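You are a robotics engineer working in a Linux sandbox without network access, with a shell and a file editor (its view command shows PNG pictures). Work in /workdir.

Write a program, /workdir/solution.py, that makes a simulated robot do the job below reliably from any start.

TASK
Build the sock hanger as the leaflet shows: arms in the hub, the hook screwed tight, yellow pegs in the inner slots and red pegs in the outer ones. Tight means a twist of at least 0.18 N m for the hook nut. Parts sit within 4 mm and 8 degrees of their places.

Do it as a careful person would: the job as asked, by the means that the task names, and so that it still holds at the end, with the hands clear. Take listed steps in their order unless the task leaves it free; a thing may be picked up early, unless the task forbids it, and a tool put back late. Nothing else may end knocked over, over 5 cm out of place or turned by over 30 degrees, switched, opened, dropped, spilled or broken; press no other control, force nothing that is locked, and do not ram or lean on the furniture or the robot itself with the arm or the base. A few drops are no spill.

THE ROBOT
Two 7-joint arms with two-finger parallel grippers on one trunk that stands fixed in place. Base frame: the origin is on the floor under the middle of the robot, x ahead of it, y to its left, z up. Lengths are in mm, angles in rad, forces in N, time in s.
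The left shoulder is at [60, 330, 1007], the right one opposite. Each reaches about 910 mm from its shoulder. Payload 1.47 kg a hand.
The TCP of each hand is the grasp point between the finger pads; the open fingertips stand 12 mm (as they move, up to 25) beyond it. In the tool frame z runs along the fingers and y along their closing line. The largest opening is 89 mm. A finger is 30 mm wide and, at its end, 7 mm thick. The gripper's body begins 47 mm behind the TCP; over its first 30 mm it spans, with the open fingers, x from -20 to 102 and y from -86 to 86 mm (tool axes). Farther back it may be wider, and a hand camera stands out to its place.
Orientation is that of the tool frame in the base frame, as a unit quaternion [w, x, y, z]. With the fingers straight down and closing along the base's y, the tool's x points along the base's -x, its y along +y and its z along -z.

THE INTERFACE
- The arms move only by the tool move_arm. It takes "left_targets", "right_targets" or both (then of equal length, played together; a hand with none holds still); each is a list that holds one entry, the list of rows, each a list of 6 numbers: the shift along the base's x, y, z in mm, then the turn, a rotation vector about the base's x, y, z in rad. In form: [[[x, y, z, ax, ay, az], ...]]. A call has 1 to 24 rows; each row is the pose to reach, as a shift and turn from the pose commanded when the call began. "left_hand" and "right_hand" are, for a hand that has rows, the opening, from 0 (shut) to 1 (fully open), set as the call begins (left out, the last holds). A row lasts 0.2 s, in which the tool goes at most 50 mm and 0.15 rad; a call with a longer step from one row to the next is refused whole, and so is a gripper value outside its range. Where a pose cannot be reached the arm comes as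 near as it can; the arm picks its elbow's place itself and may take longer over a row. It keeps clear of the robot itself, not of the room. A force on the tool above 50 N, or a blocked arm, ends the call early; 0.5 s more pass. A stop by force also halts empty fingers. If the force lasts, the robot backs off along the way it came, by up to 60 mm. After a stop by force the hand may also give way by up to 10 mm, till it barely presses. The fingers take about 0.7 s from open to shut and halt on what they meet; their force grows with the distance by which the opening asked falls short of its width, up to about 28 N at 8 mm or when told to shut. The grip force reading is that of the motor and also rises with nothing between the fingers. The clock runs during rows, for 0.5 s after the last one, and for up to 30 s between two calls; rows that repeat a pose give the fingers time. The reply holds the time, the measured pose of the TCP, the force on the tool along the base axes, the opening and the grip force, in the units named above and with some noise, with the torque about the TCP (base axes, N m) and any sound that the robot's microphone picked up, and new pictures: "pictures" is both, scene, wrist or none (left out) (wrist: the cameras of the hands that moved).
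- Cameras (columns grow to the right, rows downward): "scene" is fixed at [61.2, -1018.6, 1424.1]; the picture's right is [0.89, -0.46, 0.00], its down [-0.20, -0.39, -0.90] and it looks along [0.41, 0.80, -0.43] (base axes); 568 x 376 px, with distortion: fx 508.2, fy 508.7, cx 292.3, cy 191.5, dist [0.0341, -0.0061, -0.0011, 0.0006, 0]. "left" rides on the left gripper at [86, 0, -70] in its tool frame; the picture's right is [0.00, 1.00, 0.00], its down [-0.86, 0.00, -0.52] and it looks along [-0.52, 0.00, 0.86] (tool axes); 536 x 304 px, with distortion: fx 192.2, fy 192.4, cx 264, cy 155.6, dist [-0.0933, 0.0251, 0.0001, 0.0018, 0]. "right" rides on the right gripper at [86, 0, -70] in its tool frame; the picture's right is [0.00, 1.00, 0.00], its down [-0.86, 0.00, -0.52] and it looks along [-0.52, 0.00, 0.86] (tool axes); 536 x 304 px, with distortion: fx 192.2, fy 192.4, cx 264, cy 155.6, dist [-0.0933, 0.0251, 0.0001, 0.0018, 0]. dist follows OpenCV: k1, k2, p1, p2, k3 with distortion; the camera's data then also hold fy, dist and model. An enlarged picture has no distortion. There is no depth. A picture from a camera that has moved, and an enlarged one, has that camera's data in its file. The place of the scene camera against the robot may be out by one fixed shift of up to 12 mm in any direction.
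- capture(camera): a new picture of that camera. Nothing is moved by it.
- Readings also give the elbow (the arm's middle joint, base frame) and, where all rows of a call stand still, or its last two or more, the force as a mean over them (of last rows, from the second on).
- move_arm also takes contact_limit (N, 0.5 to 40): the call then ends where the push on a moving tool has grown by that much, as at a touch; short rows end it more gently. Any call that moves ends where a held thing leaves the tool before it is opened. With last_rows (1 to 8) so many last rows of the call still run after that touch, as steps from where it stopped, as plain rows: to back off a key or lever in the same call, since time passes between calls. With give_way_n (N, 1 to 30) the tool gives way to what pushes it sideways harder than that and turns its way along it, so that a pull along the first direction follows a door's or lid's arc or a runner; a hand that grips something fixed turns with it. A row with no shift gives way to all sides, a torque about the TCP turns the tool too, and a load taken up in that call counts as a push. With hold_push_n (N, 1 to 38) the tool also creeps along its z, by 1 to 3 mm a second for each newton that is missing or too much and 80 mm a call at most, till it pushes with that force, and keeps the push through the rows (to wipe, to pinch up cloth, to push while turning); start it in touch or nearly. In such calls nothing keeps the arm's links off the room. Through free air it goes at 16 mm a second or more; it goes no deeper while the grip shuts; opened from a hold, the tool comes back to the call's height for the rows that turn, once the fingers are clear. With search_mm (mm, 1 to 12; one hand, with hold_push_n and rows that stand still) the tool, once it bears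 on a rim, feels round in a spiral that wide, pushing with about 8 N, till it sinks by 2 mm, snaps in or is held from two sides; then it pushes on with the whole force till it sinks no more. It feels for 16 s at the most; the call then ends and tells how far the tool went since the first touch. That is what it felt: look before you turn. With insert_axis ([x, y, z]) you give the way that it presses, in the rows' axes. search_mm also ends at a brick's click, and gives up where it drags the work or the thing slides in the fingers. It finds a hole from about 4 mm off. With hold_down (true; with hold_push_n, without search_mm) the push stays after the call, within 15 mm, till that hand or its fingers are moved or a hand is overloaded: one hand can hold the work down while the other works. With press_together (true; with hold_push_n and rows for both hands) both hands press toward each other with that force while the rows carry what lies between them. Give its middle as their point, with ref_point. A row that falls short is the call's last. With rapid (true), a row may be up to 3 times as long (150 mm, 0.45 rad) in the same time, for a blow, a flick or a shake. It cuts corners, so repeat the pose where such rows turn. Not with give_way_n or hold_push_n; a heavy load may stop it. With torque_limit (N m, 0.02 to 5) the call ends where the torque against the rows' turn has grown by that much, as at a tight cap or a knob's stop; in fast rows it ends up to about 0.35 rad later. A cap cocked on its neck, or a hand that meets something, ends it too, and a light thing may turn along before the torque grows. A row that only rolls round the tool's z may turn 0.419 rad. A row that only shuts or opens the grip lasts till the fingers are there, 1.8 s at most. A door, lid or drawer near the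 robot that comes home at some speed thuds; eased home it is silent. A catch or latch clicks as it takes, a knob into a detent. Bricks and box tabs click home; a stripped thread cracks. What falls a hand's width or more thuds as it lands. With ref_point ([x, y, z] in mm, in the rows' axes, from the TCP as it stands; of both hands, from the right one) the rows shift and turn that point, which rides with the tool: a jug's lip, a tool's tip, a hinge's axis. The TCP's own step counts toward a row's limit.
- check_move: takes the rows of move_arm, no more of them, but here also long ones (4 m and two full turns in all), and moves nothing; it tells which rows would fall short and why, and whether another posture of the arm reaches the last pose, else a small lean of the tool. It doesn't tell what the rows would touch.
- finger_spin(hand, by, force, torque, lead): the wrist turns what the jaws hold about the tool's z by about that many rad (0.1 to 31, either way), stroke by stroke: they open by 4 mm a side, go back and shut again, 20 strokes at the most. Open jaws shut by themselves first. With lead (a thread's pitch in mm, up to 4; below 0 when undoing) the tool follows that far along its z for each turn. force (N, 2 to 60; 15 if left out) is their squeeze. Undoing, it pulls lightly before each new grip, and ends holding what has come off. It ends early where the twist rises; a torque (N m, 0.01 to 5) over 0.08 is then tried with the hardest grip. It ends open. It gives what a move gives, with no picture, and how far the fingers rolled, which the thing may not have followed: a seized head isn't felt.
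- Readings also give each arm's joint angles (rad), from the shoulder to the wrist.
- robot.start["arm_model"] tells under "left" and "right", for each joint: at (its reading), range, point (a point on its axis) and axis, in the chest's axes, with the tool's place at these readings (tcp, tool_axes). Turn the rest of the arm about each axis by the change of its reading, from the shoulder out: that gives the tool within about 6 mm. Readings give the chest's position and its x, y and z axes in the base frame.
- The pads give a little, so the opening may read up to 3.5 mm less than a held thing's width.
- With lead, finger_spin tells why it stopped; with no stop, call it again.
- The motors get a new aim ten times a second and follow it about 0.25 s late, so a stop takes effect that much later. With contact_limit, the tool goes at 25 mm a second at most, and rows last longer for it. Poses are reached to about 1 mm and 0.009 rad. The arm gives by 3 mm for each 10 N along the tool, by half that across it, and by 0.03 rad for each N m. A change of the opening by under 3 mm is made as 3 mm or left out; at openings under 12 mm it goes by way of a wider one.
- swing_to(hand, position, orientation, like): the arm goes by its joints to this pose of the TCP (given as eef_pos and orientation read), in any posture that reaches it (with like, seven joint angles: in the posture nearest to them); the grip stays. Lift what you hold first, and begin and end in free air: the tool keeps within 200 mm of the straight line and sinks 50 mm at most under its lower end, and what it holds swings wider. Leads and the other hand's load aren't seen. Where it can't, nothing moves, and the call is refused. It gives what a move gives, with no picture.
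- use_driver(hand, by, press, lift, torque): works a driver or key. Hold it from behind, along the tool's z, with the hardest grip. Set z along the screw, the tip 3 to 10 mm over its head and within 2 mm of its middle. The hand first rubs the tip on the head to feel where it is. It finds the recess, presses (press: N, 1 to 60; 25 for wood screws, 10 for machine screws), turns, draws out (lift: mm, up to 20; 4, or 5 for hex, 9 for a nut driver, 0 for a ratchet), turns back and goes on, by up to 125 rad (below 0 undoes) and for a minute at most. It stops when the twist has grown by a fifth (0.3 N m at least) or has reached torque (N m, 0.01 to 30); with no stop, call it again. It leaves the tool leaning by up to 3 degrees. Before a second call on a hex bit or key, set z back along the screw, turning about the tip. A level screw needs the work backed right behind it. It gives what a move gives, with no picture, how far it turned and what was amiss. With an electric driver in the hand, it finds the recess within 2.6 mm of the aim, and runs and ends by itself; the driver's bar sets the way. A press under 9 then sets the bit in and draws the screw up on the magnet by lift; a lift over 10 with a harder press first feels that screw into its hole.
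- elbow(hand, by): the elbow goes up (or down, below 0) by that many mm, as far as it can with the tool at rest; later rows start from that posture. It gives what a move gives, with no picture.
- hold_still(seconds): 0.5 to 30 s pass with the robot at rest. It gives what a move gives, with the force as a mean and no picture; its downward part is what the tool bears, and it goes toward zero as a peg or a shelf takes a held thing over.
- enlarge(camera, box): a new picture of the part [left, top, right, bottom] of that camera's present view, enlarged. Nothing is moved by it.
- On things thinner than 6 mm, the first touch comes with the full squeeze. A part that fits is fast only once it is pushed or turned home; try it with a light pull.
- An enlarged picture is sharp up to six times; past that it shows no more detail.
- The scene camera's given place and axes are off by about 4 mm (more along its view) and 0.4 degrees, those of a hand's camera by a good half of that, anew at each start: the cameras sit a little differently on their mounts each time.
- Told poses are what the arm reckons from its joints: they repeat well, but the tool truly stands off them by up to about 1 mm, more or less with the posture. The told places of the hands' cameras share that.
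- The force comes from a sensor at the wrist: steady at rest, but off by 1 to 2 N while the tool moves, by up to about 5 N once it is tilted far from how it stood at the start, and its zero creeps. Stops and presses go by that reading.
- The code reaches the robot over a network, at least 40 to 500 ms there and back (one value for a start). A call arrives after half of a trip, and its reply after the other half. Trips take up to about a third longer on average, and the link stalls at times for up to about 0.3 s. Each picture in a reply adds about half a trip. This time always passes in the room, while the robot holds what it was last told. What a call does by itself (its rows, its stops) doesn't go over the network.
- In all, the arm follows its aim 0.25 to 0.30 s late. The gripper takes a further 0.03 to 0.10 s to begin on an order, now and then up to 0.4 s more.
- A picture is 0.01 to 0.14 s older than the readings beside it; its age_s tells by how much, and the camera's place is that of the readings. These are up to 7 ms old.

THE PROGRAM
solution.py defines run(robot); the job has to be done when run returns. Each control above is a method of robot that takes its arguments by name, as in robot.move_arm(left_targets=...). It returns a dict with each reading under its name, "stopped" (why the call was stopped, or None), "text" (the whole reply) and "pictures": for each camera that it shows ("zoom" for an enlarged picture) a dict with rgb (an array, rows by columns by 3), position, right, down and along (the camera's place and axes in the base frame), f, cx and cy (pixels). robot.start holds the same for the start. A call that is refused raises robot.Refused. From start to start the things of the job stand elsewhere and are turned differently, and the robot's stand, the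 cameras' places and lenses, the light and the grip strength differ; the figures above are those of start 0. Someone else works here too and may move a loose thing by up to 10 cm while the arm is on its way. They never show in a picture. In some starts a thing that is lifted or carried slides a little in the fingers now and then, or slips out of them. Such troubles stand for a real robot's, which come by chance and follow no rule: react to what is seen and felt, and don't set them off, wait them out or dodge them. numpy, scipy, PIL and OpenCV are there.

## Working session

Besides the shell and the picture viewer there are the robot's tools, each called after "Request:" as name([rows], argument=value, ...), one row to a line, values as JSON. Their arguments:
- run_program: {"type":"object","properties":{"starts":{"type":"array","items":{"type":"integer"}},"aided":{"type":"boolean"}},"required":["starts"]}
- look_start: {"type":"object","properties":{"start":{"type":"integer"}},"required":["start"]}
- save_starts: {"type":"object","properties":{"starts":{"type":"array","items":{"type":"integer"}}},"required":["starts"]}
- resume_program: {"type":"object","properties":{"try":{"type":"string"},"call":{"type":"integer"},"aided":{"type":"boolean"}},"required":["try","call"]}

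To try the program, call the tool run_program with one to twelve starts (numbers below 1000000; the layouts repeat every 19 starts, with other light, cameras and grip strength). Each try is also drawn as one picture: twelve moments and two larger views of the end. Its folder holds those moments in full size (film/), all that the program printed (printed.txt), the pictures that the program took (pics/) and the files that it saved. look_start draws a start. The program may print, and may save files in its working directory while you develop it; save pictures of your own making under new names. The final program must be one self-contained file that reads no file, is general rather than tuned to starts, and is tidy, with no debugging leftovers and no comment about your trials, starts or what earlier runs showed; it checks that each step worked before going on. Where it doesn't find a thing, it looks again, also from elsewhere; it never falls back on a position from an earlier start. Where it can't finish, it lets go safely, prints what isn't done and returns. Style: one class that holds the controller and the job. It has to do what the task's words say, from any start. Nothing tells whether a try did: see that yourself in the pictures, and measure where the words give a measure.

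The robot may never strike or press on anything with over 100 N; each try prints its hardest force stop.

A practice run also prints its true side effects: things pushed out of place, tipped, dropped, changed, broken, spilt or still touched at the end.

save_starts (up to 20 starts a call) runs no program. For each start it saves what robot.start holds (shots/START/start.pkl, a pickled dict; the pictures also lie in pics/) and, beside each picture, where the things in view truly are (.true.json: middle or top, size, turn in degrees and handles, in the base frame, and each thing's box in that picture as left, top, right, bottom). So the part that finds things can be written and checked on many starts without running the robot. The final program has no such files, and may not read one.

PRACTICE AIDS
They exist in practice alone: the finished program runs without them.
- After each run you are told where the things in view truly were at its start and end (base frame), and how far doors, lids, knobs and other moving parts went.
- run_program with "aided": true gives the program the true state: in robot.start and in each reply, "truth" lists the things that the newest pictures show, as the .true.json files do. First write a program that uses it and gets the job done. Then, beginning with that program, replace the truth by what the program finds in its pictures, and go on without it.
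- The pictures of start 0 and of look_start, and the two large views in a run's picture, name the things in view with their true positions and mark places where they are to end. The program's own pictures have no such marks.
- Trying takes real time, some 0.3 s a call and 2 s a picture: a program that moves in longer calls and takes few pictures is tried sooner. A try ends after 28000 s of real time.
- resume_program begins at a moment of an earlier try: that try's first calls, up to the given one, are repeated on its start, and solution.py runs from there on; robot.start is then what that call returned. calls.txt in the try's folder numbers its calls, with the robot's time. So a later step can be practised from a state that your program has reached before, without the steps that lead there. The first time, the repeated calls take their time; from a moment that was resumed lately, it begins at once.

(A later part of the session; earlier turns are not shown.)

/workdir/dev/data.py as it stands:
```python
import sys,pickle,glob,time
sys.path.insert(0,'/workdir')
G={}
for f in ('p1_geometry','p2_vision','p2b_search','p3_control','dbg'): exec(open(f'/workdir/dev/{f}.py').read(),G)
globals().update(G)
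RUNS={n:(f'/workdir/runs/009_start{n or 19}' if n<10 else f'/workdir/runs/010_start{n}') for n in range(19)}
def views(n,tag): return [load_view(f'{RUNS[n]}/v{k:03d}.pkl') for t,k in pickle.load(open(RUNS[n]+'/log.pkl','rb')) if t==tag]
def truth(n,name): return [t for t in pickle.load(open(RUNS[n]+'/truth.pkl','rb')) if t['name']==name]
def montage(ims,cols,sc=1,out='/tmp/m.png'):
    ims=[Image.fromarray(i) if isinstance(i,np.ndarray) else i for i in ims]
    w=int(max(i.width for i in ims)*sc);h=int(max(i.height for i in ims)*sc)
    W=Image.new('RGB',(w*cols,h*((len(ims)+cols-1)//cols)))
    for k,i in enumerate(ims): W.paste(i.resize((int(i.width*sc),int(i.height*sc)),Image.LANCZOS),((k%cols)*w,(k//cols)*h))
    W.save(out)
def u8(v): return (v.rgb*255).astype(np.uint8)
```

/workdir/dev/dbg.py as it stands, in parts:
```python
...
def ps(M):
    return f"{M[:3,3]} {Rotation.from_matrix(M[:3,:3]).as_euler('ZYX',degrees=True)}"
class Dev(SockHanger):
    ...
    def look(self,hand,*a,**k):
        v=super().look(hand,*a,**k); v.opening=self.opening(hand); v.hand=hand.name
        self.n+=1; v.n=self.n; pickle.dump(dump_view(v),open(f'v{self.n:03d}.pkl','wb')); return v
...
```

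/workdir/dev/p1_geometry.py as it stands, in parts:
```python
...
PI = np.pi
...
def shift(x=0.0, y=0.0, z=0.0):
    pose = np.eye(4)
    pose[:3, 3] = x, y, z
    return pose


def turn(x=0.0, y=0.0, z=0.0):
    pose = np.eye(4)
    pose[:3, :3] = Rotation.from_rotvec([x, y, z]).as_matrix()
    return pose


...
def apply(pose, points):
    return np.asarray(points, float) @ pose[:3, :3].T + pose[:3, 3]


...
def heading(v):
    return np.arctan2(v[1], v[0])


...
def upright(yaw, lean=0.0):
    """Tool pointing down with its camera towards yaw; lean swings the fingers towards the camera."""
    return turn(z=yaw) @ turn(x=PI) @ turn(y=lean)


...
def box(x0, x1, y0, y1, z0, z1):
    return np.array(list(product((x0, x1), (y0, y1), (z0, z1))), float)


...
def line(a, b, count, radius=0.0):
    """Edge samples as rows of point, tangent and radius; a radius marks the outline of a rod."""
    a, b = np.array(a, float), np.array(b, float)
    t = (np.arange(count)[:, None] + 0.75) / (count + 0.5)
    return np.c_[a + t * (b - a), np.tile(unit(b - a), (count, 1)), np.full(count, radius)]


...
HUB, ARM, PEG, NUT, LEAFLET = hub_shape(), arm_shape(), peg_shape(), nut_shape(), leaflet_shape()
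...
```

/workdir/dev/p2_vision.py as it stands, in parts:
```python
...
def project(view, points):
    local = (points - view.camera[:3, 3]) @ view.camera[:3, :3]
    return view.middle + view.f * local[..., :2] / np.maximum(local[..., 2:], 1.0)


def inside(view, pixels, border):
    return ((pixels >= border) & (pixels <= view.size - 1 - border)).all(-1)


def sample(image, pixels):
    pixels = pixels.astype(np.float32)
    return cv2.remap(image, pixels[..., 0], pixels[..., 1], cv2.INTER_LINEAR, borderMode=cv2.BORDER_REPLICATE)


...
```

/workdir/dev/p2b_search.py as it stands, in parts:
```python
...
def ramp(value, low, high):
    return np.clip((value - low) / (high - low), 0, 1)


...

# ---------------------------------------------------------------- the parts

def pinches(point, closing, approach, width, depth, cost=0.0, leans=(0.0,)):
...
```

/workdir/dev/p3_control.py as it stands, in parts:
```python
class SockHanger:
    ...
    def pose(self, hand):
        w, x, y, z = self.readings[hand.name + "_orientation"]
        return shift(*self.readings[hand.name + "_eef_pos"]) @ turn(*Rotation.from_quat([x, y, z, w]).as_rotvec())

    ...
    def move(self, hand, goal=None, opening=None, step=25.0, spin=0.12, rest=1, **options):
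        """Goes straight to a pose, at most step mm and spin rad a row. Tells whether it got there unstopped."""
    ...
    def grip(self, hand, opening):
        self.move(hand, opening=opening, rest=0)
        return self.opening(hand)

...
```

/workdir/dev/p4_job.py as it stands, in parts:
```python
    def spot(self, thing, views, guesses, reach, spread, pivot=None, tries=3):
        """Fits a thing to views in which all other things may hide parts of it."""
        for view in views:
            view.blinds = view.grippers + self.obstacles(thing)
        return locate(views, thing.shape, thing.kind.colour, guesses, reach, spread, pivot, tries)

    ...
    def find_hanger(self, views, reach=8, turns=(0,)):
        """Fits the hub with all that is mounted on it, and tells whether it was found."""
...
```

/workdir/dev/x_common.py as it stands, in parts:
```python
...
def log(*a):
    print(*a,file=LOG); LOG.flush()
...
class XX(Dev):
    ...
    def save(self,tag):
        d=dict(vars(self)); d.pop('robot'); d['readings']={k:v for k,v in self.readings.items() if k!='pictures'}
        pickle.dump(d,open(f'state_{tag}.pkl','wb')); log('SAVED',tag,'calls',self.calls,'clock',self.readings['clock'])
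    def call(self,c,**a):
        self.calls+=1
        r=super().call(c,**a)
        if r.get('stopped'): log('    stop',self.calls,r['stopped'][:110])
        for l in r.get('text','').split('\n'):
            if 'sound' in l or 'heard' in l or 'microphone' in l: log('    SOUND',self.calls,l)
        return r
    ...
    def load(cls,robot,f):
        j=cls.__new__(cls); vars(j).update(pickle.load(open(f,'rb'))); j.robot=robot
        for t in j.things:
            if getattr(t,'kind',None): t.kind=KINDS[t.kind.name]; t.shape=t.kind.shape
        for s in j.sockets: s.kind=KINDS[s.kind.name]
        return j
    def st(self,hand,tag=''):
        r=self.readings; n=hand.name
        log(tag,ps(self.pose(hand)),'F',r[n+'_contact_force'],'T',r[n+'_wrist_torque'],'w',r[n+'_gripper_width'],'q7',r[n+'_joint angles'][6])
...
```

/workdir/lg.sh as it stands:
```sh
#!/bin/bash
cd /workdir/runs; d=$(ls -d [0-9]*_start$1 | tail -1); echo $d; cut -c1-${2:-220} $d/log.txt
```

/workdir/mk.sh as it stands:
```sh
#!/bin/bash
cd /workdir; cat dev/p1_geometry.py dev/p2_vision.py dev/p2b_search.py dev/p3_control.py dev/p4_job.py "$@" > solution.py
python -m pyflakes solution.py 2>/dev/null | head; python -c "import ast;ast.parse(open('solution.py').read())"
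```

View /tmp/m.png

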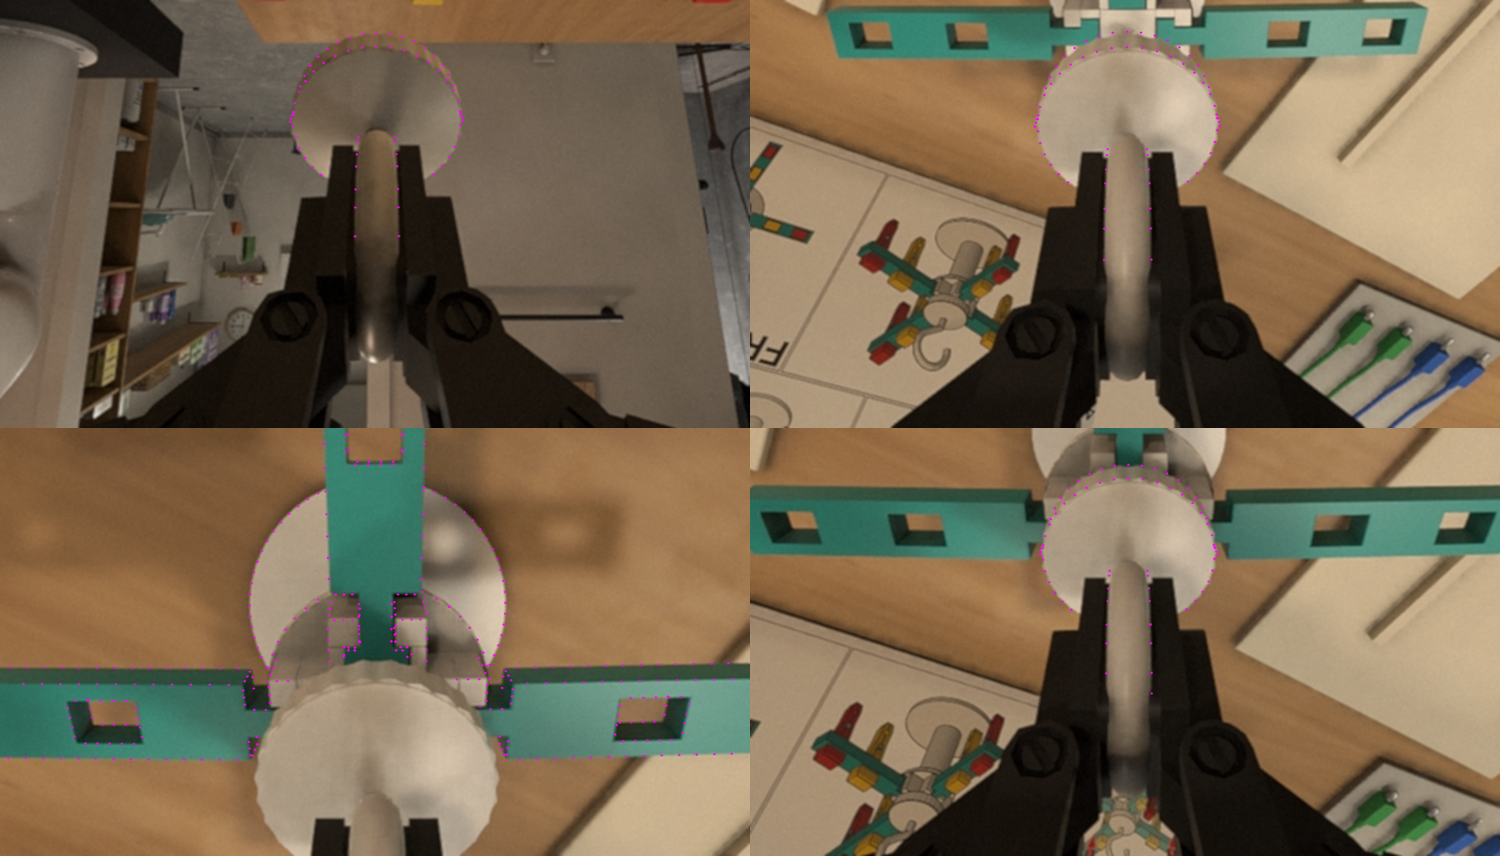

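```bash
cd /workdir && cat > dev/x4.py <<'E'
def run(robot):
    j=XX.load(robot,'/workdir/runs/014_start1/state_on.pkl'); L,R=j.left,j.right; h=L
    n=h.load
    j.move(h,shift(z=4)@h.aim,step=2,rest=3); j.st(h,'pull')
    j.move(h,shift(z=-3)@h.aim,step=2,rest=3); j.st(h,'back')
    h.load=None; j.grip(h,64)
    yaw=heading(h.aim[:3,0])
    top=shift(*j.hub.pose[:3,3])@shift(z=8+64)
    j.move(h,top@upright(yaw)); 
    for k in range(9):
        j.move(h,top@upright(yaw+PI/2),spin=.14,rest=0); j.move(h,top@upright(yaw+PI),spin=.14)
        v=j.look(h,apply(j.hub.pose,box(-100,100,-100,100,-10,0))); 
        n.pose=shift(0,0,-64)@top@turn(z=yaw); f=j.spot(n,[v],[n.pose,n.pose@turn(z=PI)],3,(1,1,2,.02,.02,.2),n.pose); n.pose=f.pose
        j.find_hanger([v],turns=(0,-.1,-.2,-.4)); log('hub',ps(j.hub.pose),'nut',ps(inv(j.hub.pose)@n.pose))
        j.grip(h,0); j.st(h,'grip')
        for part in range(3):
            r=j.call('move_arm',left_targets=[[[0,0,0,0,0,-PI/3*(i+1)/8] for i in range(8)]],hold_push_n=12,torque_limit=0.3); h.aim=j.pose(h); j.st(h,f' s{k}.{part}')
            if r['stopped']: log(r['text']); break
        if r['stopped']: break
        j.grip(h,64); top[2,3]=j.pose(h)[2,3]+2
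        if k==0: log(r['text'])
    j.save('tight')
E
./mk.sh dev/dbg.py dev/x_common.py dev/x4.py
```

```text
(no output)
```

Request:
resume_program(try="runs/014_start1", call=198)

```text
start 1: the program ran to its end; ended at 514 s after 76 calls; force stops 0; side effects: sh hook is still touched; picture: runs/015_start1/film.png
truly, at the start (base frame, mm): sock hanger hub middle [500.0, 298.0, 798.0], turned 27.0 degrees; hanger arm middle [368.0, 565.0, 758.0], turned -94.0 degrees; hanger peg middle [374.0, -8.0, 784.0], turned -93.0 degrees; hanger peg middle [380.0, 96.0, 784.0], turned -93.0 degrees; hanger arm middle [407.0, 536.0, 758.0], turned -88.0 degrees; hanger peg middle [446.0, -64.0, 784.0], turned -93.0 degrees; hanger peg middle [371.0, -60.0, 784.0], turned -93.0 degrees; hanger arm middle [498.0, 564.0, 755.0], turned -104.0 degrees; hanger peg middle [452.0, 40.0, 784.0], turned -93.0 degrees; hanger peg middle [449.0, -12.0, 784.0], turned -93.0 degrees; hanger arm middle [598.0, 520.0, 752.0], turned -34.0 degrees; hanger peg middle [377.0, 44.0, 784.0], turned -93.0 degrees; hanger peg middle [455.0, 92.0, 784.0], turned -93.0 degrees; hook nut middle [588.0, 65.0, 773.0], turned -26.0 degrees; hanger peg board middle [465.0, 13.0, 758.0], turned -93.0 degrees; yellow plug middle [674.0, -67.0, 754.0], turned -90.0 degrees
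truly, at the end (base frame, mm): sock hanger hub middle [492.0, 294.0, 798.0], turned 118.0 degrees; hanger arm middle [526.0, 230.0, 835.0], turned -62.0 degrees; hanger peg middle [374.0, -8.0, 784.0], turned -93.0 degrees; hanger peg middle [380.0, 96.0, 784.0], turned -93.0 degrees; hanger arm middle [457.0, 359.0, 835.0], turned 118.0 degrees; hanger peg middle [446.0, -64.0, 784.0], turned -93.0 degrees; hanger peg middle [371.0, -60.0, 784.0], turned -93.0 degrees; hanger arm middle [427.0, 260.0, 835.0], turned -152.0 degrees; hanger peg middle [452.0, 40.0, 784.0], turned -93.0 degrees; hanger peg middle [449.0, -12.0, 784.0], turned -93.0 degrees; hanger arm middle [556.0, 329.0, 835.0], turned 28.0 degrees; hanger peg middle [377.0, 44.0, 784.0], turned -93.0 degrees; hanger peg middle [455.0, 92.0, 784.0], turned -93.0 degrees; hook nut middle [492.0, 294.0, 887.0], turned 114.0 degrees; sock hanger leaflet middle [792.0, 258.0, 873.0], turned -88.0 degrees; hanger arm board middle [468.0, 558.0, 748.0], turned -94.0 degrees
```

```bash
cd /workdir; ./lg.sh 1 400 | grep -v "^right_\|^chest\|elbow\|joint"
```

```text
015_start1
pull [505.  298.8 919.2] [-152.68   -3.67 -179.95] F [0.1, -0.4, -2.7] T [0.06, 0.01, 0.0] w 8.1 q7 -2.632
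back [504.8 298.9 916.8] [-152.68   -3.56 -179.92] F [0.0, -0.6, -1.2] T [0.07, -0.05, 0.0] w 8.1 q7 -2.632
    locate white v[59] s=0.76 n=83 d=[ 2.6  1.1 -0.8] [0.  1.1 1.8] 0.1s
    locate None v[59] s=0.81 n=453 d=[ 1.8  0.7 -0.5] [-0.1 -0.1  0. ] 0.4s
hub [502.11 297.65 844.06] [27.46  0.    0.  ] nut [ 0.8  -0.02  7.7 ] [-178.52   -0.95   -0.52]
grip [500.2 297.  916.4] [ 27.07   0.25 179.94] F [-0.4, -0.6, -0.1] T [0.06, 0.01, 0.02] w 8.1 q7 0.543
 s0.0 [502.4 298.  916. ] [ -32.74    0.06 -179.78] F [-1.2, 1.2, 11.1] T [0.08, 0.32, 0.03] w 8.1 q7 -0.496
 s0.1 [503.6 297.9 915.8] [ -92.59    0.09 -179.6 ] F [2.4, 1.1, 11.3] T [0.16, 0.19, 0.03] w 8.1 q7 -1.543
 s0.2 [504.3 296.4 915.5] [-152.93    0.25 -179.59] F [3.3, -1.2, 11.9] T [0.14, 0.19, 0.03] w 8.1 q7 -2.597
clock: 355.7
left_eef_pos: [504.3, 296.4, 915.5]
left_orientation: [0.003, -0.234, 0.972, -0.003]
left_contact_force: [3.3, -1.2, 11.9]
left_wrist_torque: [0.14, 0.19, 0.03]
left_gripper_width: 8.1
left_grip_force: 27.8
    locate white v[60] s=0.79 n=93 d=[ 3.2 -0.5 -2. ] [-0.5  0.7  0.3] 0.1s
    locate None v[60] s=0.82 n=492 d=[ 0.5 -1.7  0.2] [-0.1 -0.1  1.6] 0.4s
hub [502.59 295.99 844.25] [23.36  0.    0.  ] nut [0.98 0.06 7.06] [-175.91   -0.83    0.12]
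grip [496.1 297.2 908.7] [ 27.3   -0.36 179.56] F [-0.2, -1.1, 0.1] T [0.08, 0.02, 0.0] w 8.1 q7 0.548
 s1.0 [499.3 298.6 908.1] [-32.63  -0.61 179.94] F [0.2, 2.6, 10.7] T [0.16, 0.11, 0.04] w 8.1 q7 -0.506
 s1.1 [499.4 297.2 907.4] [ -92.59   -0.4  -179.75] F [2.7, -0.2, 10.5] T [-0.12, 0.09, 0.02] w 8.1 q7 -1.552
 s1.2 [501.  296.5 907.6] [-153.04    0.14 -179.61] F [3.6, -2.2, 12.3] T [-0.16, 0.15, 0.05] w 8.1 q7 -2.602
    locate white v[61] s=0.72 n=91 d=[-3.1 -1.7  4.6] [-0.2  0.4  0.2] 0.1s
    locate None v[61] s=0.75 n=530 d=[-6.3 -1.3 -0.1] [-0.1  0.  -2.7] 0.4s
hub [496.28 294.65 844.16] [14.89  0.    0.  ] nut [0.95 0.28 6.  ] [-167.58   -0.49   -0.  ]
grip [495.1 298.1 900.6] [ 27.43  -0.28 179.22] F [0.3, -0.5, 0.2] T [0.08, 0.01, -0.02] w 8.1 q7 0.538
 s2.0 [497.6 297.7 900.3] [-32.74  -0.67 179.36] F [-2.0, -0.8, 11.1] T [-0.08, -0.02, 0.04] w 8.1 q7 -0.517
 s2.1 [497.8 297.4 900. ] [-92.43  -0.5  179.36] F [-3.7, -0.4, 12.5] T [-0.09, 0.05, 0.01] w 8.1 q7 -1.55
 s2.2 [497.5 297.6 899.8] [-152.45   -0.22  179.47] F [-1.5, -0.2, 10.9] T [0.12, 0.03, 0.03] w 8.1 q7 -2.581
    locate white v[62] s=0.71 n=94 d=[-2.3  1.1 10. ] [-0.4  1.7  2.7] 0.1s
    locate None v[62] s=0.77 n=536 d=[ 1.4  3.7 -0.2] [-0.1 -0.1 -2. ] 0.4s
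hub [497.71 298.31 843.93] [12.89  0.    0.  ] nut [ 0.19 -0.33  3.9 ] [-163.05   -1.66   -0.44]
grip [498.6 297.1 894.8] [ 26.93  -0.17 179.72] F [0.3, -0.8, -0.2] T [0.08, 0.05, 0.01] w 8.1 q7 0.539
 s3.0 [500.4 297.1 894.5] [-32.77  -0.39 179.88] F [-2.8, -0.5, 13.1] T [0.11, 0.07, 0.02] w 8.1 q7 -0.504
 s3.1 [500.3 297.  894.2] [ -92.92   -0.4  -179.75] F [-2.2, -0.6, 11.2] T [0.11, 0.06, 0.04] w 8.1 q7 -1.555
 s3.2 [500.3 296.8 893.7] [-152.82    0.11 -179.97] F [-2.1, -0.1, 10.8] T [-0.02, -0.04, 0.02] w 8.1 q7 -2.59
    locate white v[63] s=0.43 n=53 d=[-2.3  0.7  1. ] [-0.1  0.4 -3. ] 0.1s
    locate None v[63] s=0.70 n=567 d=[ 2.6 -0.9  0.2] [-0.1 -0.1 -1.5] 0.5s
hub [500.33 297.39 844.09] [11.43  0.    0.  ] nut [ -2.25   0.64 -11.54] [-167.24   -0.44   -0.06]
grip [500.  297.1 890.8] [ 26.83  -0.56 179.39] F [0.0, -0.7, 4.1] T [0.06, 0.0, -0.01] w 8.1 q7 0.538
 s4.0 [500.5 298.1 890.7] [-32.63  -0.68 179.72] F [-2.2, 1.5, 10.9] T [0.09, 0.02, 0.03] w 8.1 q7 -0.508
 s4.1 [501.8 297.9 890.4] [ -92.59   -0.4  -179.91] F [-0.1, 2.5, 11.8] T [-0.13, 0.07, 0.01] w 8.1 q7 -1.553
 s4.2 [502.1 296.9 889.8] [-152.93    0.11 -179.97] F [1.1, 1.9, 13.0] T [0.0, 0.13, 0.03] w 8.1 q7 -2.594
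    locate white v[64] s=0.44 n=46 d=[-1.9 -0.5  0.9] [-0.8  0.1 -2.5] 0.1s
    locate None v[64] s=0.30 n=675 d=[0.4 1.1 0.1] [-0.2 -0.1  0.2] 0.4s
hub [500.33 297.39 844.09] [11.43  0.    0.  ] nut [ -2.11  -0.62 -15.46] [-166.82   -0.44    0.67]
grip [498.4 297.1 889.6] [ 27.08  -1.09 179.62] F [-1.6, 0.7, 10.0] T [0.18, -0.04, -0.01] w 8.1 q7 0.552
 s5.0 [499.8 298.  889. ] [ -32.88   -1.16 -179.9 ] F [-1.3, 2.3, 12.6] T [-0.08, -0.02, 0.04] w 8.1 q7 -0.513
 s5.1 [501.1 297.  889.1] [ -92.6    -0.72 -179.42] F [3.5, 1.2, 10.9] T [-0.1, 0.06, 0.03] w 8.1 q7 -1.56
 s5.2 [500.9 295.4 888.5] [-152.82   -0.22 -179.58] F [3.4, -1.9, 11.7] T [-0.16, 0.33, 0.04] w 8.1 q7 -2.599
    locate white v[65] s=0.38 n=35 d=[-2.4 -1.4  2.6] [ 0.1 -0.2  1.1] 0.1s
    locate None v[65] s=0.24 n=668 d=[ 0.4 -0.1 -0.2] [ 0.1  0.1 -0.1] 0.4s
hub [500.33 297.39 844.09] [11.43  0.    0.  ] nut [ -2.76  -1.35 -15.29] [-163.17    0.19   -0.03]
grip [496.5 297.7 883.8] [ 27.07  -0.7  179.48] F [0.6, -0.9, 2.5] T [0.14, 0.04, 0.01] w 38.9 q7 0.545
 s6.0 [498.8 298.9 882.8] [-32.63  -0.79 179.75] F [-0.3, 1.2, 10.8] T [0.13, -0.05, 0.11] w 38.9 q7 -0.511
 s6.1 [499.8 297.5 883. ] [ -92.59   -0.16 -180.  ] F [0.4, -1.8, 11.3] T [0.05, -0.17, 0.13] w 38.3 q7 -1.546
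 s6.2 [499.4 297.9 883.1] [-152.59    0.36  179.97] F [0.4, -1.0, 12.1] T [-0.15, 0.04, 0.11] w 38.0 q7 -2.587
    locate white v[66] s=0.51 n=28 d=[-2.5 -1.3  2.6] [-0.4 -0.6  0. ] 0.1s
    locate None v[66] s=0.53 n=724 d=[ 0.1 -0.1  0. ] [-0.2 -0.  -1.8] 0.4s
hub [500.43 297.26 844.11] [9.59 0.   0.  ] nut [ -2.86  -1.16 -20.42] [-162.42    0.29    0.64]
grip [500.2 295.9 885.9] [ 26.96  -1.75 179.93] F [-1.8, -1.8, 13.9] T [0.62, -0.03, 0.03] w 31.3 q7 0.565
 s7.0 [500.4 297.9 885.6] [ -33.25   -1.64 -179.87] F [-1.5, 0.2, 11.0] T [0.3, -0.41, 0.05] w 31.3 q7 -0.524
 s7.1 [501.  298.4 886.7] [ -92.76   -0.95 -179.17] F [-0.7, 2.3, 13.8] T [-0.33, -0.31, 0.03] w 25.2 q7 -1.571
 s7.2 [502.3 295.8 887.3] [-152.57   -0.69 -179.11] F [2.0, -1.9, 13.1] T [-0.82, 0.12, 0.17] w 22.0 q7 -2.609
    locate white v[67] s=0.36 n=42 d=[ 1.   0.3 -0.7] [-0.7  0.  -0.2] 0.1s
    locate None v[67] s=0.21 n=685 d=[-1.6  6.3 -0.2] [-0.  -0.  -0.1] 0.3s
hub [500.43 297.26 844.11] [9.59 0.   0.  ] nut [  0.79  -0.16 -18.55] [-162.61   -0.37    0.64]
grip [495.  299.3 881.4] [ 26.71  -0.04 179.17] F [-0.6, 0.8, 3.0] T [0.43, 0.14, 0.02] w 47.6 q7 0.52
 s8.0 [497.4 299.  881.1] [-32.88  -0.19 179.34] F [-0.3, 0.7, 12.0] T [0.52, -0.18, 0.2] w 48.1 q7 -0.517
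 s8.1 [498.3 298.2 881. ] [-92.92  -0.25 179.6 ] F [1.0, -0.7, 10.4] T [-0.31, -0.34, 0.17] w 48.1 q7 -1.553
 s8.2 [498.6 296.8 881.1] [-153.04   -0.    179.53] F [1.6, -1.6, 12.8] T [-0.63, 0.21, 0.17] w 48.1 q7 -2.583
SAVED tight calls 274 clock 513.5
```

```bash
cd /workdir && cat > dev/x4.py <<'E'
def run(robot):
    j=XX.load(robot,'/workdir/runs/014_start1/state_on.pkl'); L,R=j.left,j.right; h=L
    n=h.load; n.pose=n.pose; j.sockets[4].part=n
    h.load=None; j.grip(h,64)
    yaw=heading(h.aim[:3,0]); z=8
    top=lambda z,a: shift(*j.hub.pose[:3,3])@shift(z=z+64)@upright(yaw+a)
    j.move(h,top(z,0)); n.pose=j.hub.pose@shift(z=8)@turn(z=yaw-heading(j.hub.pose[:3,0]))
    def see():
        v=j.look(h,apply(j.hub.pose,box(-100,100,-100,100,-10,0))); 
        j.sockets[4].part=None; j.find_hanger([v],turns=(0,-.1,-.2,-.4))
        n.pose=shift(*j.hub.pose[:3,3])@shift(z=z)@turn(z=yaw); f=j.spot(n,[v],[n.pose,n.pose@turn(z=PI)],3,(.3,.3,2,.005,.005,.2),n.pose); n.pose=f.pose
        log('hub',ps(j.hub.pose),'nut',ps(inv(j.hub.pose)@n.pose))
    for k in range(9):
        j.move(h,top(z,PI/2),spin=.3,rest=0); j.move(h,top(z,PI),spin=.3)
        see()
        j.move(h,top(z,PI)); j.grip(h,0); j.st(h,'grip')
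        if k<6:
            d=2
            j.move(h,top(z-d,PI),rest=0)
            for part in range(2):
                ok=j.move(h,top(z-d-(part+1)/2,PI-(part+1)*PI/2),spin=.3,torque_limit=.15); j.st(h,f' s{k}.{part}')
        else:
            d=10.5
            j.move(h,top(z-d,PI),step=3,rest=2); j.st(h,'push')
            for part in range(12):
                ok=j.move(h,top(z-d-(part+1)/12,PI-(part+1)*PI/12),spin=.07,torque_limit=.45); r=j.readings; log(f' s{k}.{part}',r['left_eef_pos'],r['left_contact_force'],r['left_wrist_torque'],round(np.degrees(heading(j.pose(h)[:3,0])),1))
                if not ok: log(r['text'][:600]); break
        if not ok: break
        z-=1
        j.move(h,top(z,0),rest=0); j.grip(h,64)
    j.st(h,'end'); j.grip(h,64); j.st(h,'open'); see()
    j.save('tight')
E
./mk.sh dev/dbg.py dev/x_common.py dev/x4.py
```

```text
(no output)
```

Request:
resume_program(try="runs/014_start1", call=198)

```text
start 1: the program ran to its end; ended at 537 s after 124 calls; force stops 0; side effects: none; picture: runs/016_start1/film.png
truly, at the start (base frame, mm): sock hanger hub middle [500.0, 298.0, 798.0], turned 27.0 degrees; hanger arm middle [368.0, 565.0, 758.0], turned -94.0 degrees; hanger peg middle [374.0, -8.0, 784.0], turned -93.0 degrees; hanger peg middle [380.0, 96.0, 784.0], turned -93.0 degrees; hanger arm middle [407.0, 536.0, 758.0], turned -88.0 degrees; hanger peg middle [446.0, -64.0, 784.0], turned -93.0 degrees; hanger peg middle [371.0, -60.0, 784.0], turned -93.0 degrees; hanger arm middle [498.0, 564.0, 755.0], turned -104.0 degrees; hanger peg middle [452.0, 40.0, 784.0], turned -93.0 degrees; hanger peg middle [449.0, -12.0, 784.0], turned -93.0 degrees; hanger arm middle [598.0, 520.0, 752.0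], turned -34.0 degrees; hanger peg middle [377.0, 44.0, 784.0], turned -93.0 degrees; hanger peg middle [455.0, 92.0, 784.0], turned -93.0 degrees; hook nut middle [588.0, 65.0, 773.0], turned -26.0 degrees; hanger peg board middle [465.0, 13.0, 758.0], turned -93.0 degrees; yellow plug middle [674.0, -67.0, 754.0], turned -90.0 degrees
truly, at the end (base frame, mm): sock hanger hub middle [499.0, 298.0, 798.0], turned -146.0 degrees; hanger arm middle [559.0, 339.0, 835.0], turned 34.0 degrees; hanger peg middle [374.0, -8.0, 784.0], turned -93.0 degrees; hanger peg middle [380.0, 96.0, 784.0], turned -93.0 degrees; hanger arm middle [438.0, 256.0, 835.0], turned -145.0 degrees; hanger peg middle [446.0, -64.0, 784.0], turned -93.0 degrees; hanger peg middle [371.0, -60.0, 784.0], turned -93.0 degrees; hanger arm middle [540.0, 237.0, 835.0], turned -55.0 degrees; hanger peg middle [452.0, 40.0, 784.0], turned -93.0 degrees; hanger peg middle [449.0, -12.0, 784.0], turned -93.0 degrees; hanger arm middle [458.0, 358.0, 835.0], turned 124.0 degrees; hanger peg middle [377.0, 44.0, 784.0], turned -93.0 degrees; hanger peg middle [455.0, 92.0, 784.0], turned -93.0 degrees; hook nut middle [499.0, 298.0, 887.0], turned -152.0 degrees; sock hanger leaflet middle [792.0, 258.0, 873.0], turned -88.0 degrees; hanger arm board middle [468.0, 558.0, 748.0], turned -94.0 degrees
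```

```bash
cd /workdir; ./lg.sh 1 400 | grep -v "^right_\|^chest\|elbow\|joint\|locate"
```

```text
016_start1
hub [500.47 297.7  844.06] [27.37  0.    0.  ] nut [ 0.94 -0.06  7.93] [179.69  -0.12   0.09]
grip [499.8 297.7 915.8] [ 27.07  -0.08 179.86] F [0.3, -0.8, 0.1] T [0.05, 0.01, 0.01] w 8.1 q7 0.543
 s0.0 [500.6 298.4 915.1] [ -62.83   -0.14 -179.78] F [0.5, -0.3, 3.1] T [0.04, 0.04, 0.02] w 8.1 q7 -1.025
 s0.1 [501.  297.1 914.8] [-152.93    0.06 -179.75] F [-0.1, -1.8, 3.6] T [0.01, 0.14, 0.03] w 8.1 q7 -2.599
hub [499.95 297.61 843.88] [25.33  0.    0.  ] nut [ 0.93 -0.1   6.92] [-177.52   -0.12   -0.14]
grip [499.8 297.2 914.5] [ 27.18  -0.11 179.97] F [0.1, -0.6, -0.1] T [0.04, 0.01, 0.0] w 8.1 q7 0.548
 s1.0 [500.3 296.9 914.3] [ -62.67   -0.2  -179.88] F [-0.4, -1.7, 3.2] T [0.07, 0.08, 0.02] w 8.1 q7 -1.023
 s1.1 [500.2 296.8 913.8] [-152.93   -0.03 -179.89] F [-0.5, -1.3, 3.4] T [0.08, 0.09, 0.03] w 8.1 q7 -2.595
hub [499.79 297.36 843.9 ] [22.09  0.    0.  ] nut [ 0.95 -0.05  6.06] [5.43 0.13 0.08]
grip [499.1 297.5 913.5] [ 27.18  -0.11 179.97] F [-0.1, -0.3, -0.1] T [0.05, 0.02, 0.01] w 8.1 q7 0.548
 s2.0 [499.4 297.3 913. ] [ -62.93    0.06 -179.9 ] F [-1.1, 0.2, 4.1] T [0.05, 0.09, 0.02] w 8.1 q7 -1.025
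 s2.1 [499.5 297.2 912.4] [-152.93   -0.03 -179.89] F [-1.0, 0.5, 4.2] T [0.06, 0.1, 0.04] w 8.1 q7 -2.595
hub [499.34 297.67 843.88] [21.66  0.    0.  ] nut [ 0.94 -0.06  5.07] [-173.65   -0.14   -0.14]
grip [498.6 297.4 912.7] [ 27.07   0.03 179.89] F [0.4, -0.8, -0.3] T [0.07, 0.02, 0.0] w 8.1 q7 0.545
 s3.0 [499.5 297.1 912.2] [ -62.77    0.06 -179.9 ] F [0.1, -0.8, 2.9] T [0.04, 0.09, 0.03] w 8.1 q7 -1.023
 s3.1 [499.8 296.7 911.7] [-152.82    0.08 -179.86] F [-0.5, -1.5, 3.3] T [0.07, 0.08, 0.02] w 8.1 q7 -2.594
hub [499.34 297.67 843.88] [21.66  0.    0.  ] nut [ 0.27 -0.22  4.07] [-173.62   -0.13   -0.28]
grip [499.8 297.3 911.5] [ 27.07   0.   180.  ] F [-0.1, -0.5, -0.2] T [0.06, -0.01, 0.0] w 8.1 q7 0.545
 s4.0 [499.4 296.4 911.2] [ -62.93    0.06 -179.9 ] F [-0.4, -1.2, 3.8] T [0.05, 0.09, 0.03] w 8.1 q7 -1.021
 s4.1 [499.6 297.7 910.4] [-152.93    0.08 -179.86] F [-0.7, 0.1, 3.9] T [0.06, 0.08, 0.01] w 8.1 q7 -2.597
hub [500.1  298.43 844.05] [16.85  0.    0.  ] nut [0.87 0.1  3.14] [10.94  0.09  0.2 ]
grip [500.2 298.3 910.7] [  26.96    0.11 -179.97] F [0.2, -0.8, -0.1] T [0.05, 0.04, -0.01] w 8.1 q7 0.541
 s5.0 [500.9 298.1 910.5] [ -62.93    0.06 -179.9 ] F [-0.4, 0.1, 3.4] T [0.04, 0.08, 0.02] w 8.1 q7 -1.023
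 s5.1 [500.6 298.4 910. ] [-152.82    0.08 -179.86] F [-1.4, -0.7, 3.8] T [0.08, 0.09, 0.03] w 8.1 q7 -2.595
hub [500.18 298.41 845.54] [15.02  0.    0.  ] nut [1.51 0.28 0.89] [-167.57   -0.12   -0.08]
grip [500.3 298.9 912. ] [  26.96    0.22 -179.95] F [0.4, -0.5, -0.3] T [0.03, 0.05, 0.0] w 8.1 q7 0.539
push [501.7 298.5 911.8] [ 27.07   0.14 179.92] F [-5.3, 0.8, 16.8] T [0.03, 0.37, 0.01] w 8.1 q7 0.539
 s6.0 [501.9, 298.5, 911.6] [-4.6, 0.7, 18.1] [0.1, 0.39, 0.14] 12.6
 s6.1 [504.1, 298.1, 911.3] [-1.8, -0.8, 16.3] [0.18, 0.17, 0.23] -2.4
 s6.2 [504.4, 298.1, 911.2] [-0.6, -1.4, 15.6] [0.21, 0.0, 0.21] -17.6
 s6.3 [504.6, 298.1, 911.2] [0.0, -0.8, 15.0] [-0.02, -0.07, 0.2] -32.1
 s6.4 [504.6, 297.7, 911.1] [0.3, -0.9, 15.2] [-0.12, 0.12, 0.16] -47.6
 s6.5 [505.1, 297.4, 911.3] [1.0, -0.6, 14.9] [-0.32, 0.08, 0.16] -62.3
 s6.6 [504.6, 297.1, 911.3] [-0.2, -1.9, 15.5] [-0.35, 0.11, 0.2] -77.7
 s6.7 [504.7, 297.2, 911.3] [0.2, -1.6, 15.3] [-0.34, 0.12, 0.2] -92.5
 s6.8 [504.4, 296.7, 911.3] [1.0, -1.9, 15.4] [-0.4, 0.33, 0.2] -107.6
 s6.9 [504.0, 296.2, 911.2] [0.2, -2.2, 16.1] [-0.39, 0.36, 0.21] -122.5
 s6.10 [503.8, 296.9, 911.2] [-0.6, -1.8, 16.5] [-0.17, 0.4, 0.22] -137.3
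 s6.11 [503.8, 296.5, 911.2] [0.7, -2.3, 16.0] [-0.15, 0.45, 0.22] -152.5
hub [500.18 298.41 845.54] [15.02  0.    0.  ] nut [ 0.45 -0.27  0.5 ] [-167.66   -0.14   -0.06]
grip [500.5 298.5 910.3] [ 27.18   0.03 179.89] F [-0.1, -0.4, -0.1] T [0.06, 0.0, -0.01] w 8.1 q7 0.543
push [502.7 298.2 910.3] [ 27.18   0.05 179.78] F [-3.7, 0.4, 16.0] T [0.03, 0.37, -0.01] w 8.1 q7 0.541
 s7.0 [503.6, 297.0, 910.4] [0.7, -2.4, 13.7] [-0.13, 0.4, 0.18] 12.5
 s7.1 [504.1, 296.9, 910.4] [-0.4, -1.8, 16.0] [-0.14, 0.46, 0.2] -2.4
 s7.2 [503.6, 297.4, 910.4] [-0.9, -1.4, 16.5] [-0.12, 0.43, 0.21] -17.6
 s7.3 [503.3, 297.3, 910.3] [-1.5, -1.5, 16.7] [0.04, 0.51, 0.26] -32.5
 s7.4 [504.0, 297.5, 910.3] [-0.5, -1.1, 15.9] [-0.09, 0.23, 0.18] -47.2
 s7.5 [503.8, 297.4, 910.3] [-0.4, -2.8, 15.6] [-0.08, 0.22, 0.21] -62.4
 s7.6 [503.4, 297.5, 910.1] [-0.6, -2.1, 16.2] [0.08, 0.49, 0.21] -77.1
 s7.7 [503.5, 297.3, 910.1] [-0.9, -2.2, 16.1] [0.1, 0.44, 0.18] -92.4
 s7.8 [503.5, 297.9, 910.0] [-0.2, -0.4, 16.1] [0.1, 0.52, 0.21] -107.4
 s7.9 [503.7, 298.4, 910.1] [-1.0, -1.3, 16.1] [0.16, 0.29, 0.17] -122.2
 s7.10 [503.9, 298.1, 910.1] [-1.2, -2.1, 16.0] [0.19, 0.27, 0.21] -137.3
 s7.11 [503.9, 298.4, 910.0] [-0.8, -0.6, 15.9] [0.18, 0.26, 0.21] -152.2
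hub [500.18 298.41 845.54] [15.02  0.    0.  ] nut [ 1.77  0.48 -0.24] [-167.8    -0.18   -0.02]
grip [500.5 298.4 909.1] [ 27.07   0.   180.  ] F [-0.2, -0.7, -0.2] T [0.09, 0.0, 0.01] w 8.1 q7 0.541
push [502.5 298.2 908.9] [ 27.07   0.03 179.89] F [-4.4, 0.3, 16.2] T [0.06, 0.34, 0.02] w 8.1 q7 0.541
 s8.0 [503.4, 298.1, 908.8] [0.8, -1.1, 14.0] [0.18, 0.26, 0.16] 12.5
 s8.1 [503.7, 298.1, 908.7] [-1.1, 0.2, 14.8] [0.16, 0.22, 0.21] -2.4
 s8.2 [503.7, 297.6, 908.7] [-1.0, -0.8, 14.7] [-0.04, 0.12, 0.2] -17.5
 s8.3 [504.3, 298.0, 908.8] [0.7, -0.5, 13.5] [-0.03, -0.09, 0.22] -32.3
 s8.4 [504.3, 297.2, 908.7] [-0.6, -0.9, 14.1] [-0.06, -0.02, 0.16] -47.6
 s8.5 [504.2, 296.6, 908.6] [-0.1, -1.0, 16.0] [-0.12, 0.19, 0.21] -62.5
 s8.6 [504.7, 296.5, 908.6] [1.2, -2.8, 14.7] [-0.32, 0.14, 0.2] -77.7
 s8.7 [504.7, 296.4, 908.6] [1.5, -1.3, 15.0] [-0.4, 0.34, 0.22] -92.6
 s8.8 [504.3, 296.1, 908.6] [0.1, -2.7, 15.6] [-0.43, 0.37, 0.22] -107.4
 s8.9 [504.1, 296.0, 908.6] [1.1, -2.9, 15.5] [-0.37, 0.42, 0.18] -122.5
 s8.10 [503.9, 296.2, 908.6] [-0.3, -2.0, 16.2] [-0.17, 0.46, 0.21] -137.4
 s8.11 [503.8, 296.5, 908.5] [-0.2, -2.1, 15.9] [-0.15, 0.45, 0.26] -152.3
end [499.7 298.9 908.4] [-153.18   -0.11  179.97] F [0.0, -0.4, -0.5] T [0.04, 0.01, 0.0] w 64.1 q7 -2.604
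open [499.7 298.8 908.3] [-153.18   -0.11  179.97] F [0.0, -0.5, -0.4] T [0.06, 0.01, 0.0] w 64.1 q7 -2.604
hub [500.18 298.41 845.54] [15.02  0.    0.  ] nut [-0.92 -0.76 -1.35] [-167.55    0.17    0.15]
SAVED tight calls 322 clock 536.7
```

```bash
cd /workdir && python - <<'E'
s=open('dev/p2b_search.py').read()
s=s.replace('''# ---------------------------------------------------------------- the parts
''','''def bare_table(views, points):
    """How surely the views, above their fingers, show the table's wood at each point: a row a view, nan if unseen."""
    rows = []
    for view in views:
        red, green, blue = np.moveaxis(cv2.GaussianBlur(view.rgb, (0, 0), 1) + 0.01, -1, 0)
        warm = (red > 0.25) & (green > 0.55 * red) & (green < 0.95 * red)
        ratio = blue / red / np.percentile((blue / red)[warm], 25)
        wood = ramp(ratio, 1.25, 1.12) * ramp(ratio, 0.7, 0.8) * ramp(red, 0.1, 0.2)
        pixels = project(view, points)
        shown = inside(view, pixels, 0) & (pixels[..., 1] < 0.62 * view.size[1])
        rows.append(np.where(shown, sample(wood.astype(np.float32), pixels), np.nan))
    return np.array(rows)


def find_leaflet(views, table):
    """The pose of the leaflet whose face hides the table while wood shows round it."""
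    def on_face(ups, sides):
        return np.array([(150 * up, 210 * side, 6 + 262 * up) for up in ups for side in sides])

    face = np.vstack([on_face((0.05, 0.3, 0.6), np.linspace(-0.94, 0.94, 9)), on_face((0.15, 0.45), (-0.94, 0.94))])
    rim = np.vstack([on_face((0.05, 0.15, 0.3, 0.45), (-1.07, 1.07)), line((-14, -210, 0), (-14, 210, 0), 14)[:, :3]])
    poses = np.array([shift(x, y, table) @ turn(z=yaw) for x in range(500, 1000, 12) for y in range(-150, 450, 15)
                      for yaw in np.arange(-0.28, 0.3, 0.07)])
    shares = []
    for points in (face, rim):
        wood = bare_table(views, np.einsum("nij,kj->nki", poses[:, :3, :3], points) + poses[:, None, :3, 3])
        shares.append(np.nansum(wood, (0, 2)) / (np.isfinite(wood).sum((0, 2)) + 5))
    return poses[np.argmax(shares[1] - 2 * shares[0])], np.max(shares[1] - 2 * shares[0])


# ---------------------------------------------------------------- the parts
''')
open('dev/p2b_search.py','w').write(s)
E
cd dev; cat > t_leaf.py <<'E'
from data import *
ims=[]
for n in range(19):
    vs=views(n,'full'); t=time.time()
    p,sc=find_leaflet(vs,740); bd=truth(n,'hanger peg board')[0]; h=truth(n,'sock hanger hub')[0]['centre']
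    c=apply(p,LEAFLET.centre)
    print(n,len(vs),f'{sc:.2f}',c[:2].round(),round(np.degrees(heading(p[:3,0]))),'board',bd['centre'][:2],bd['yaw']+90,'dx',round(c[0]-bd['centre'][0]),'hub to front',round(-apply(inv(p),h)[0]),f'{time.time()-t:.1f}s')
    v=vs[1]; im=u8(v).copy()
    q=project(v,apply(p,[(0,-210,6),(0,210,6),(150,210,268),(150,-210,268)])).astype(np.int32); cv2.polylines(im,[q],True,(255,0,255),1)
    ims.append(im)
montage(ims,4,0.7)
E
python t_leaf.py
```

```text
0 3 0.85 [896. 105.] 0 board [554.0, -238.0] 2.0 dx 342 hub to front 179 0.4s
1 3 0.78 [800. 247.] 4 board [465.0, 13.0] -3.0 dx 335 hub to front 199 0.3s
2 3 0.85 [740. 105.] 0 board [418.0, -221.0] -7.0 dx 322 hub to front 145 0.3s
3 3 0.87 [944. 165.] 0 board [630.0, -97.0] 1.0 dx 314 hub to front 121 0.3s
4 3 0.86 [740. 112.] 4 board [424.0, -134.0] 4.0 dx 316 hub to front 227 0.3s
5 3 0.86 [884. 135.] 0 board [577.0, -223.0] -1.0 dx 308 hub to front 128 0.3s
6 3 0.83 [884.  30.] 0 board [560.0, -221.0] -1.0 dx 324 hub to front 207 0.3s
7 3 0.82 [788. 105.] 0 board [461.0, -190.0] 1.0 dx 328 hub to front 210 0.3s
8 3 0.88 [848. 105.] 0 board [520.0, -231.0] 7.0 dx 328 hub to front 123 0.3s
9 3 0.88 [932.  60.] 0 board [609.0, -259.0] -3.0 dx 324 hub to front 130 0.3s
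10 3 0.79 [848. 225.] 0 board [529.0, -95.0] 1.0 dx 320 hub to front 107 0.3s
11 3 0.80 [788. 180.] 0 board [454.0, -152.0] 0.0 dx 334 hub to front 142 0.3s
12 3 0.82 [800. 210.] 0 board [469.0, -129.0] 7.0 dx 332 hub to front 231 0.3s
13 3 0.86 [740. 195.] 0 board [423.0, -76.0] -5.0 dx 318 hub to front 176 0.3s
14 3 0.83 [740. 210.] 0 board [417.0, -93.0] -1.0 dx 324 hub to front 153 0.3s
15 3 0.79 [788. 300.] 0 board [470.0, -100.0] -2.0 dx 318 hub to front 189 0.3s
16 3 0.81 [800. 180.] 0 board [467.0, -182.0] -7.0 dx 334 hub to front 177 0.3s
17 3 0.87 [908. 285.] 0 board [576.0, -3.0] 1.0 dx 332 hub to front 184 0.3s
18 3 0.80 [896. 180.] 0 board [567.0, -67.0] 7.0 dx 330 hub to front 145 0.3s
```

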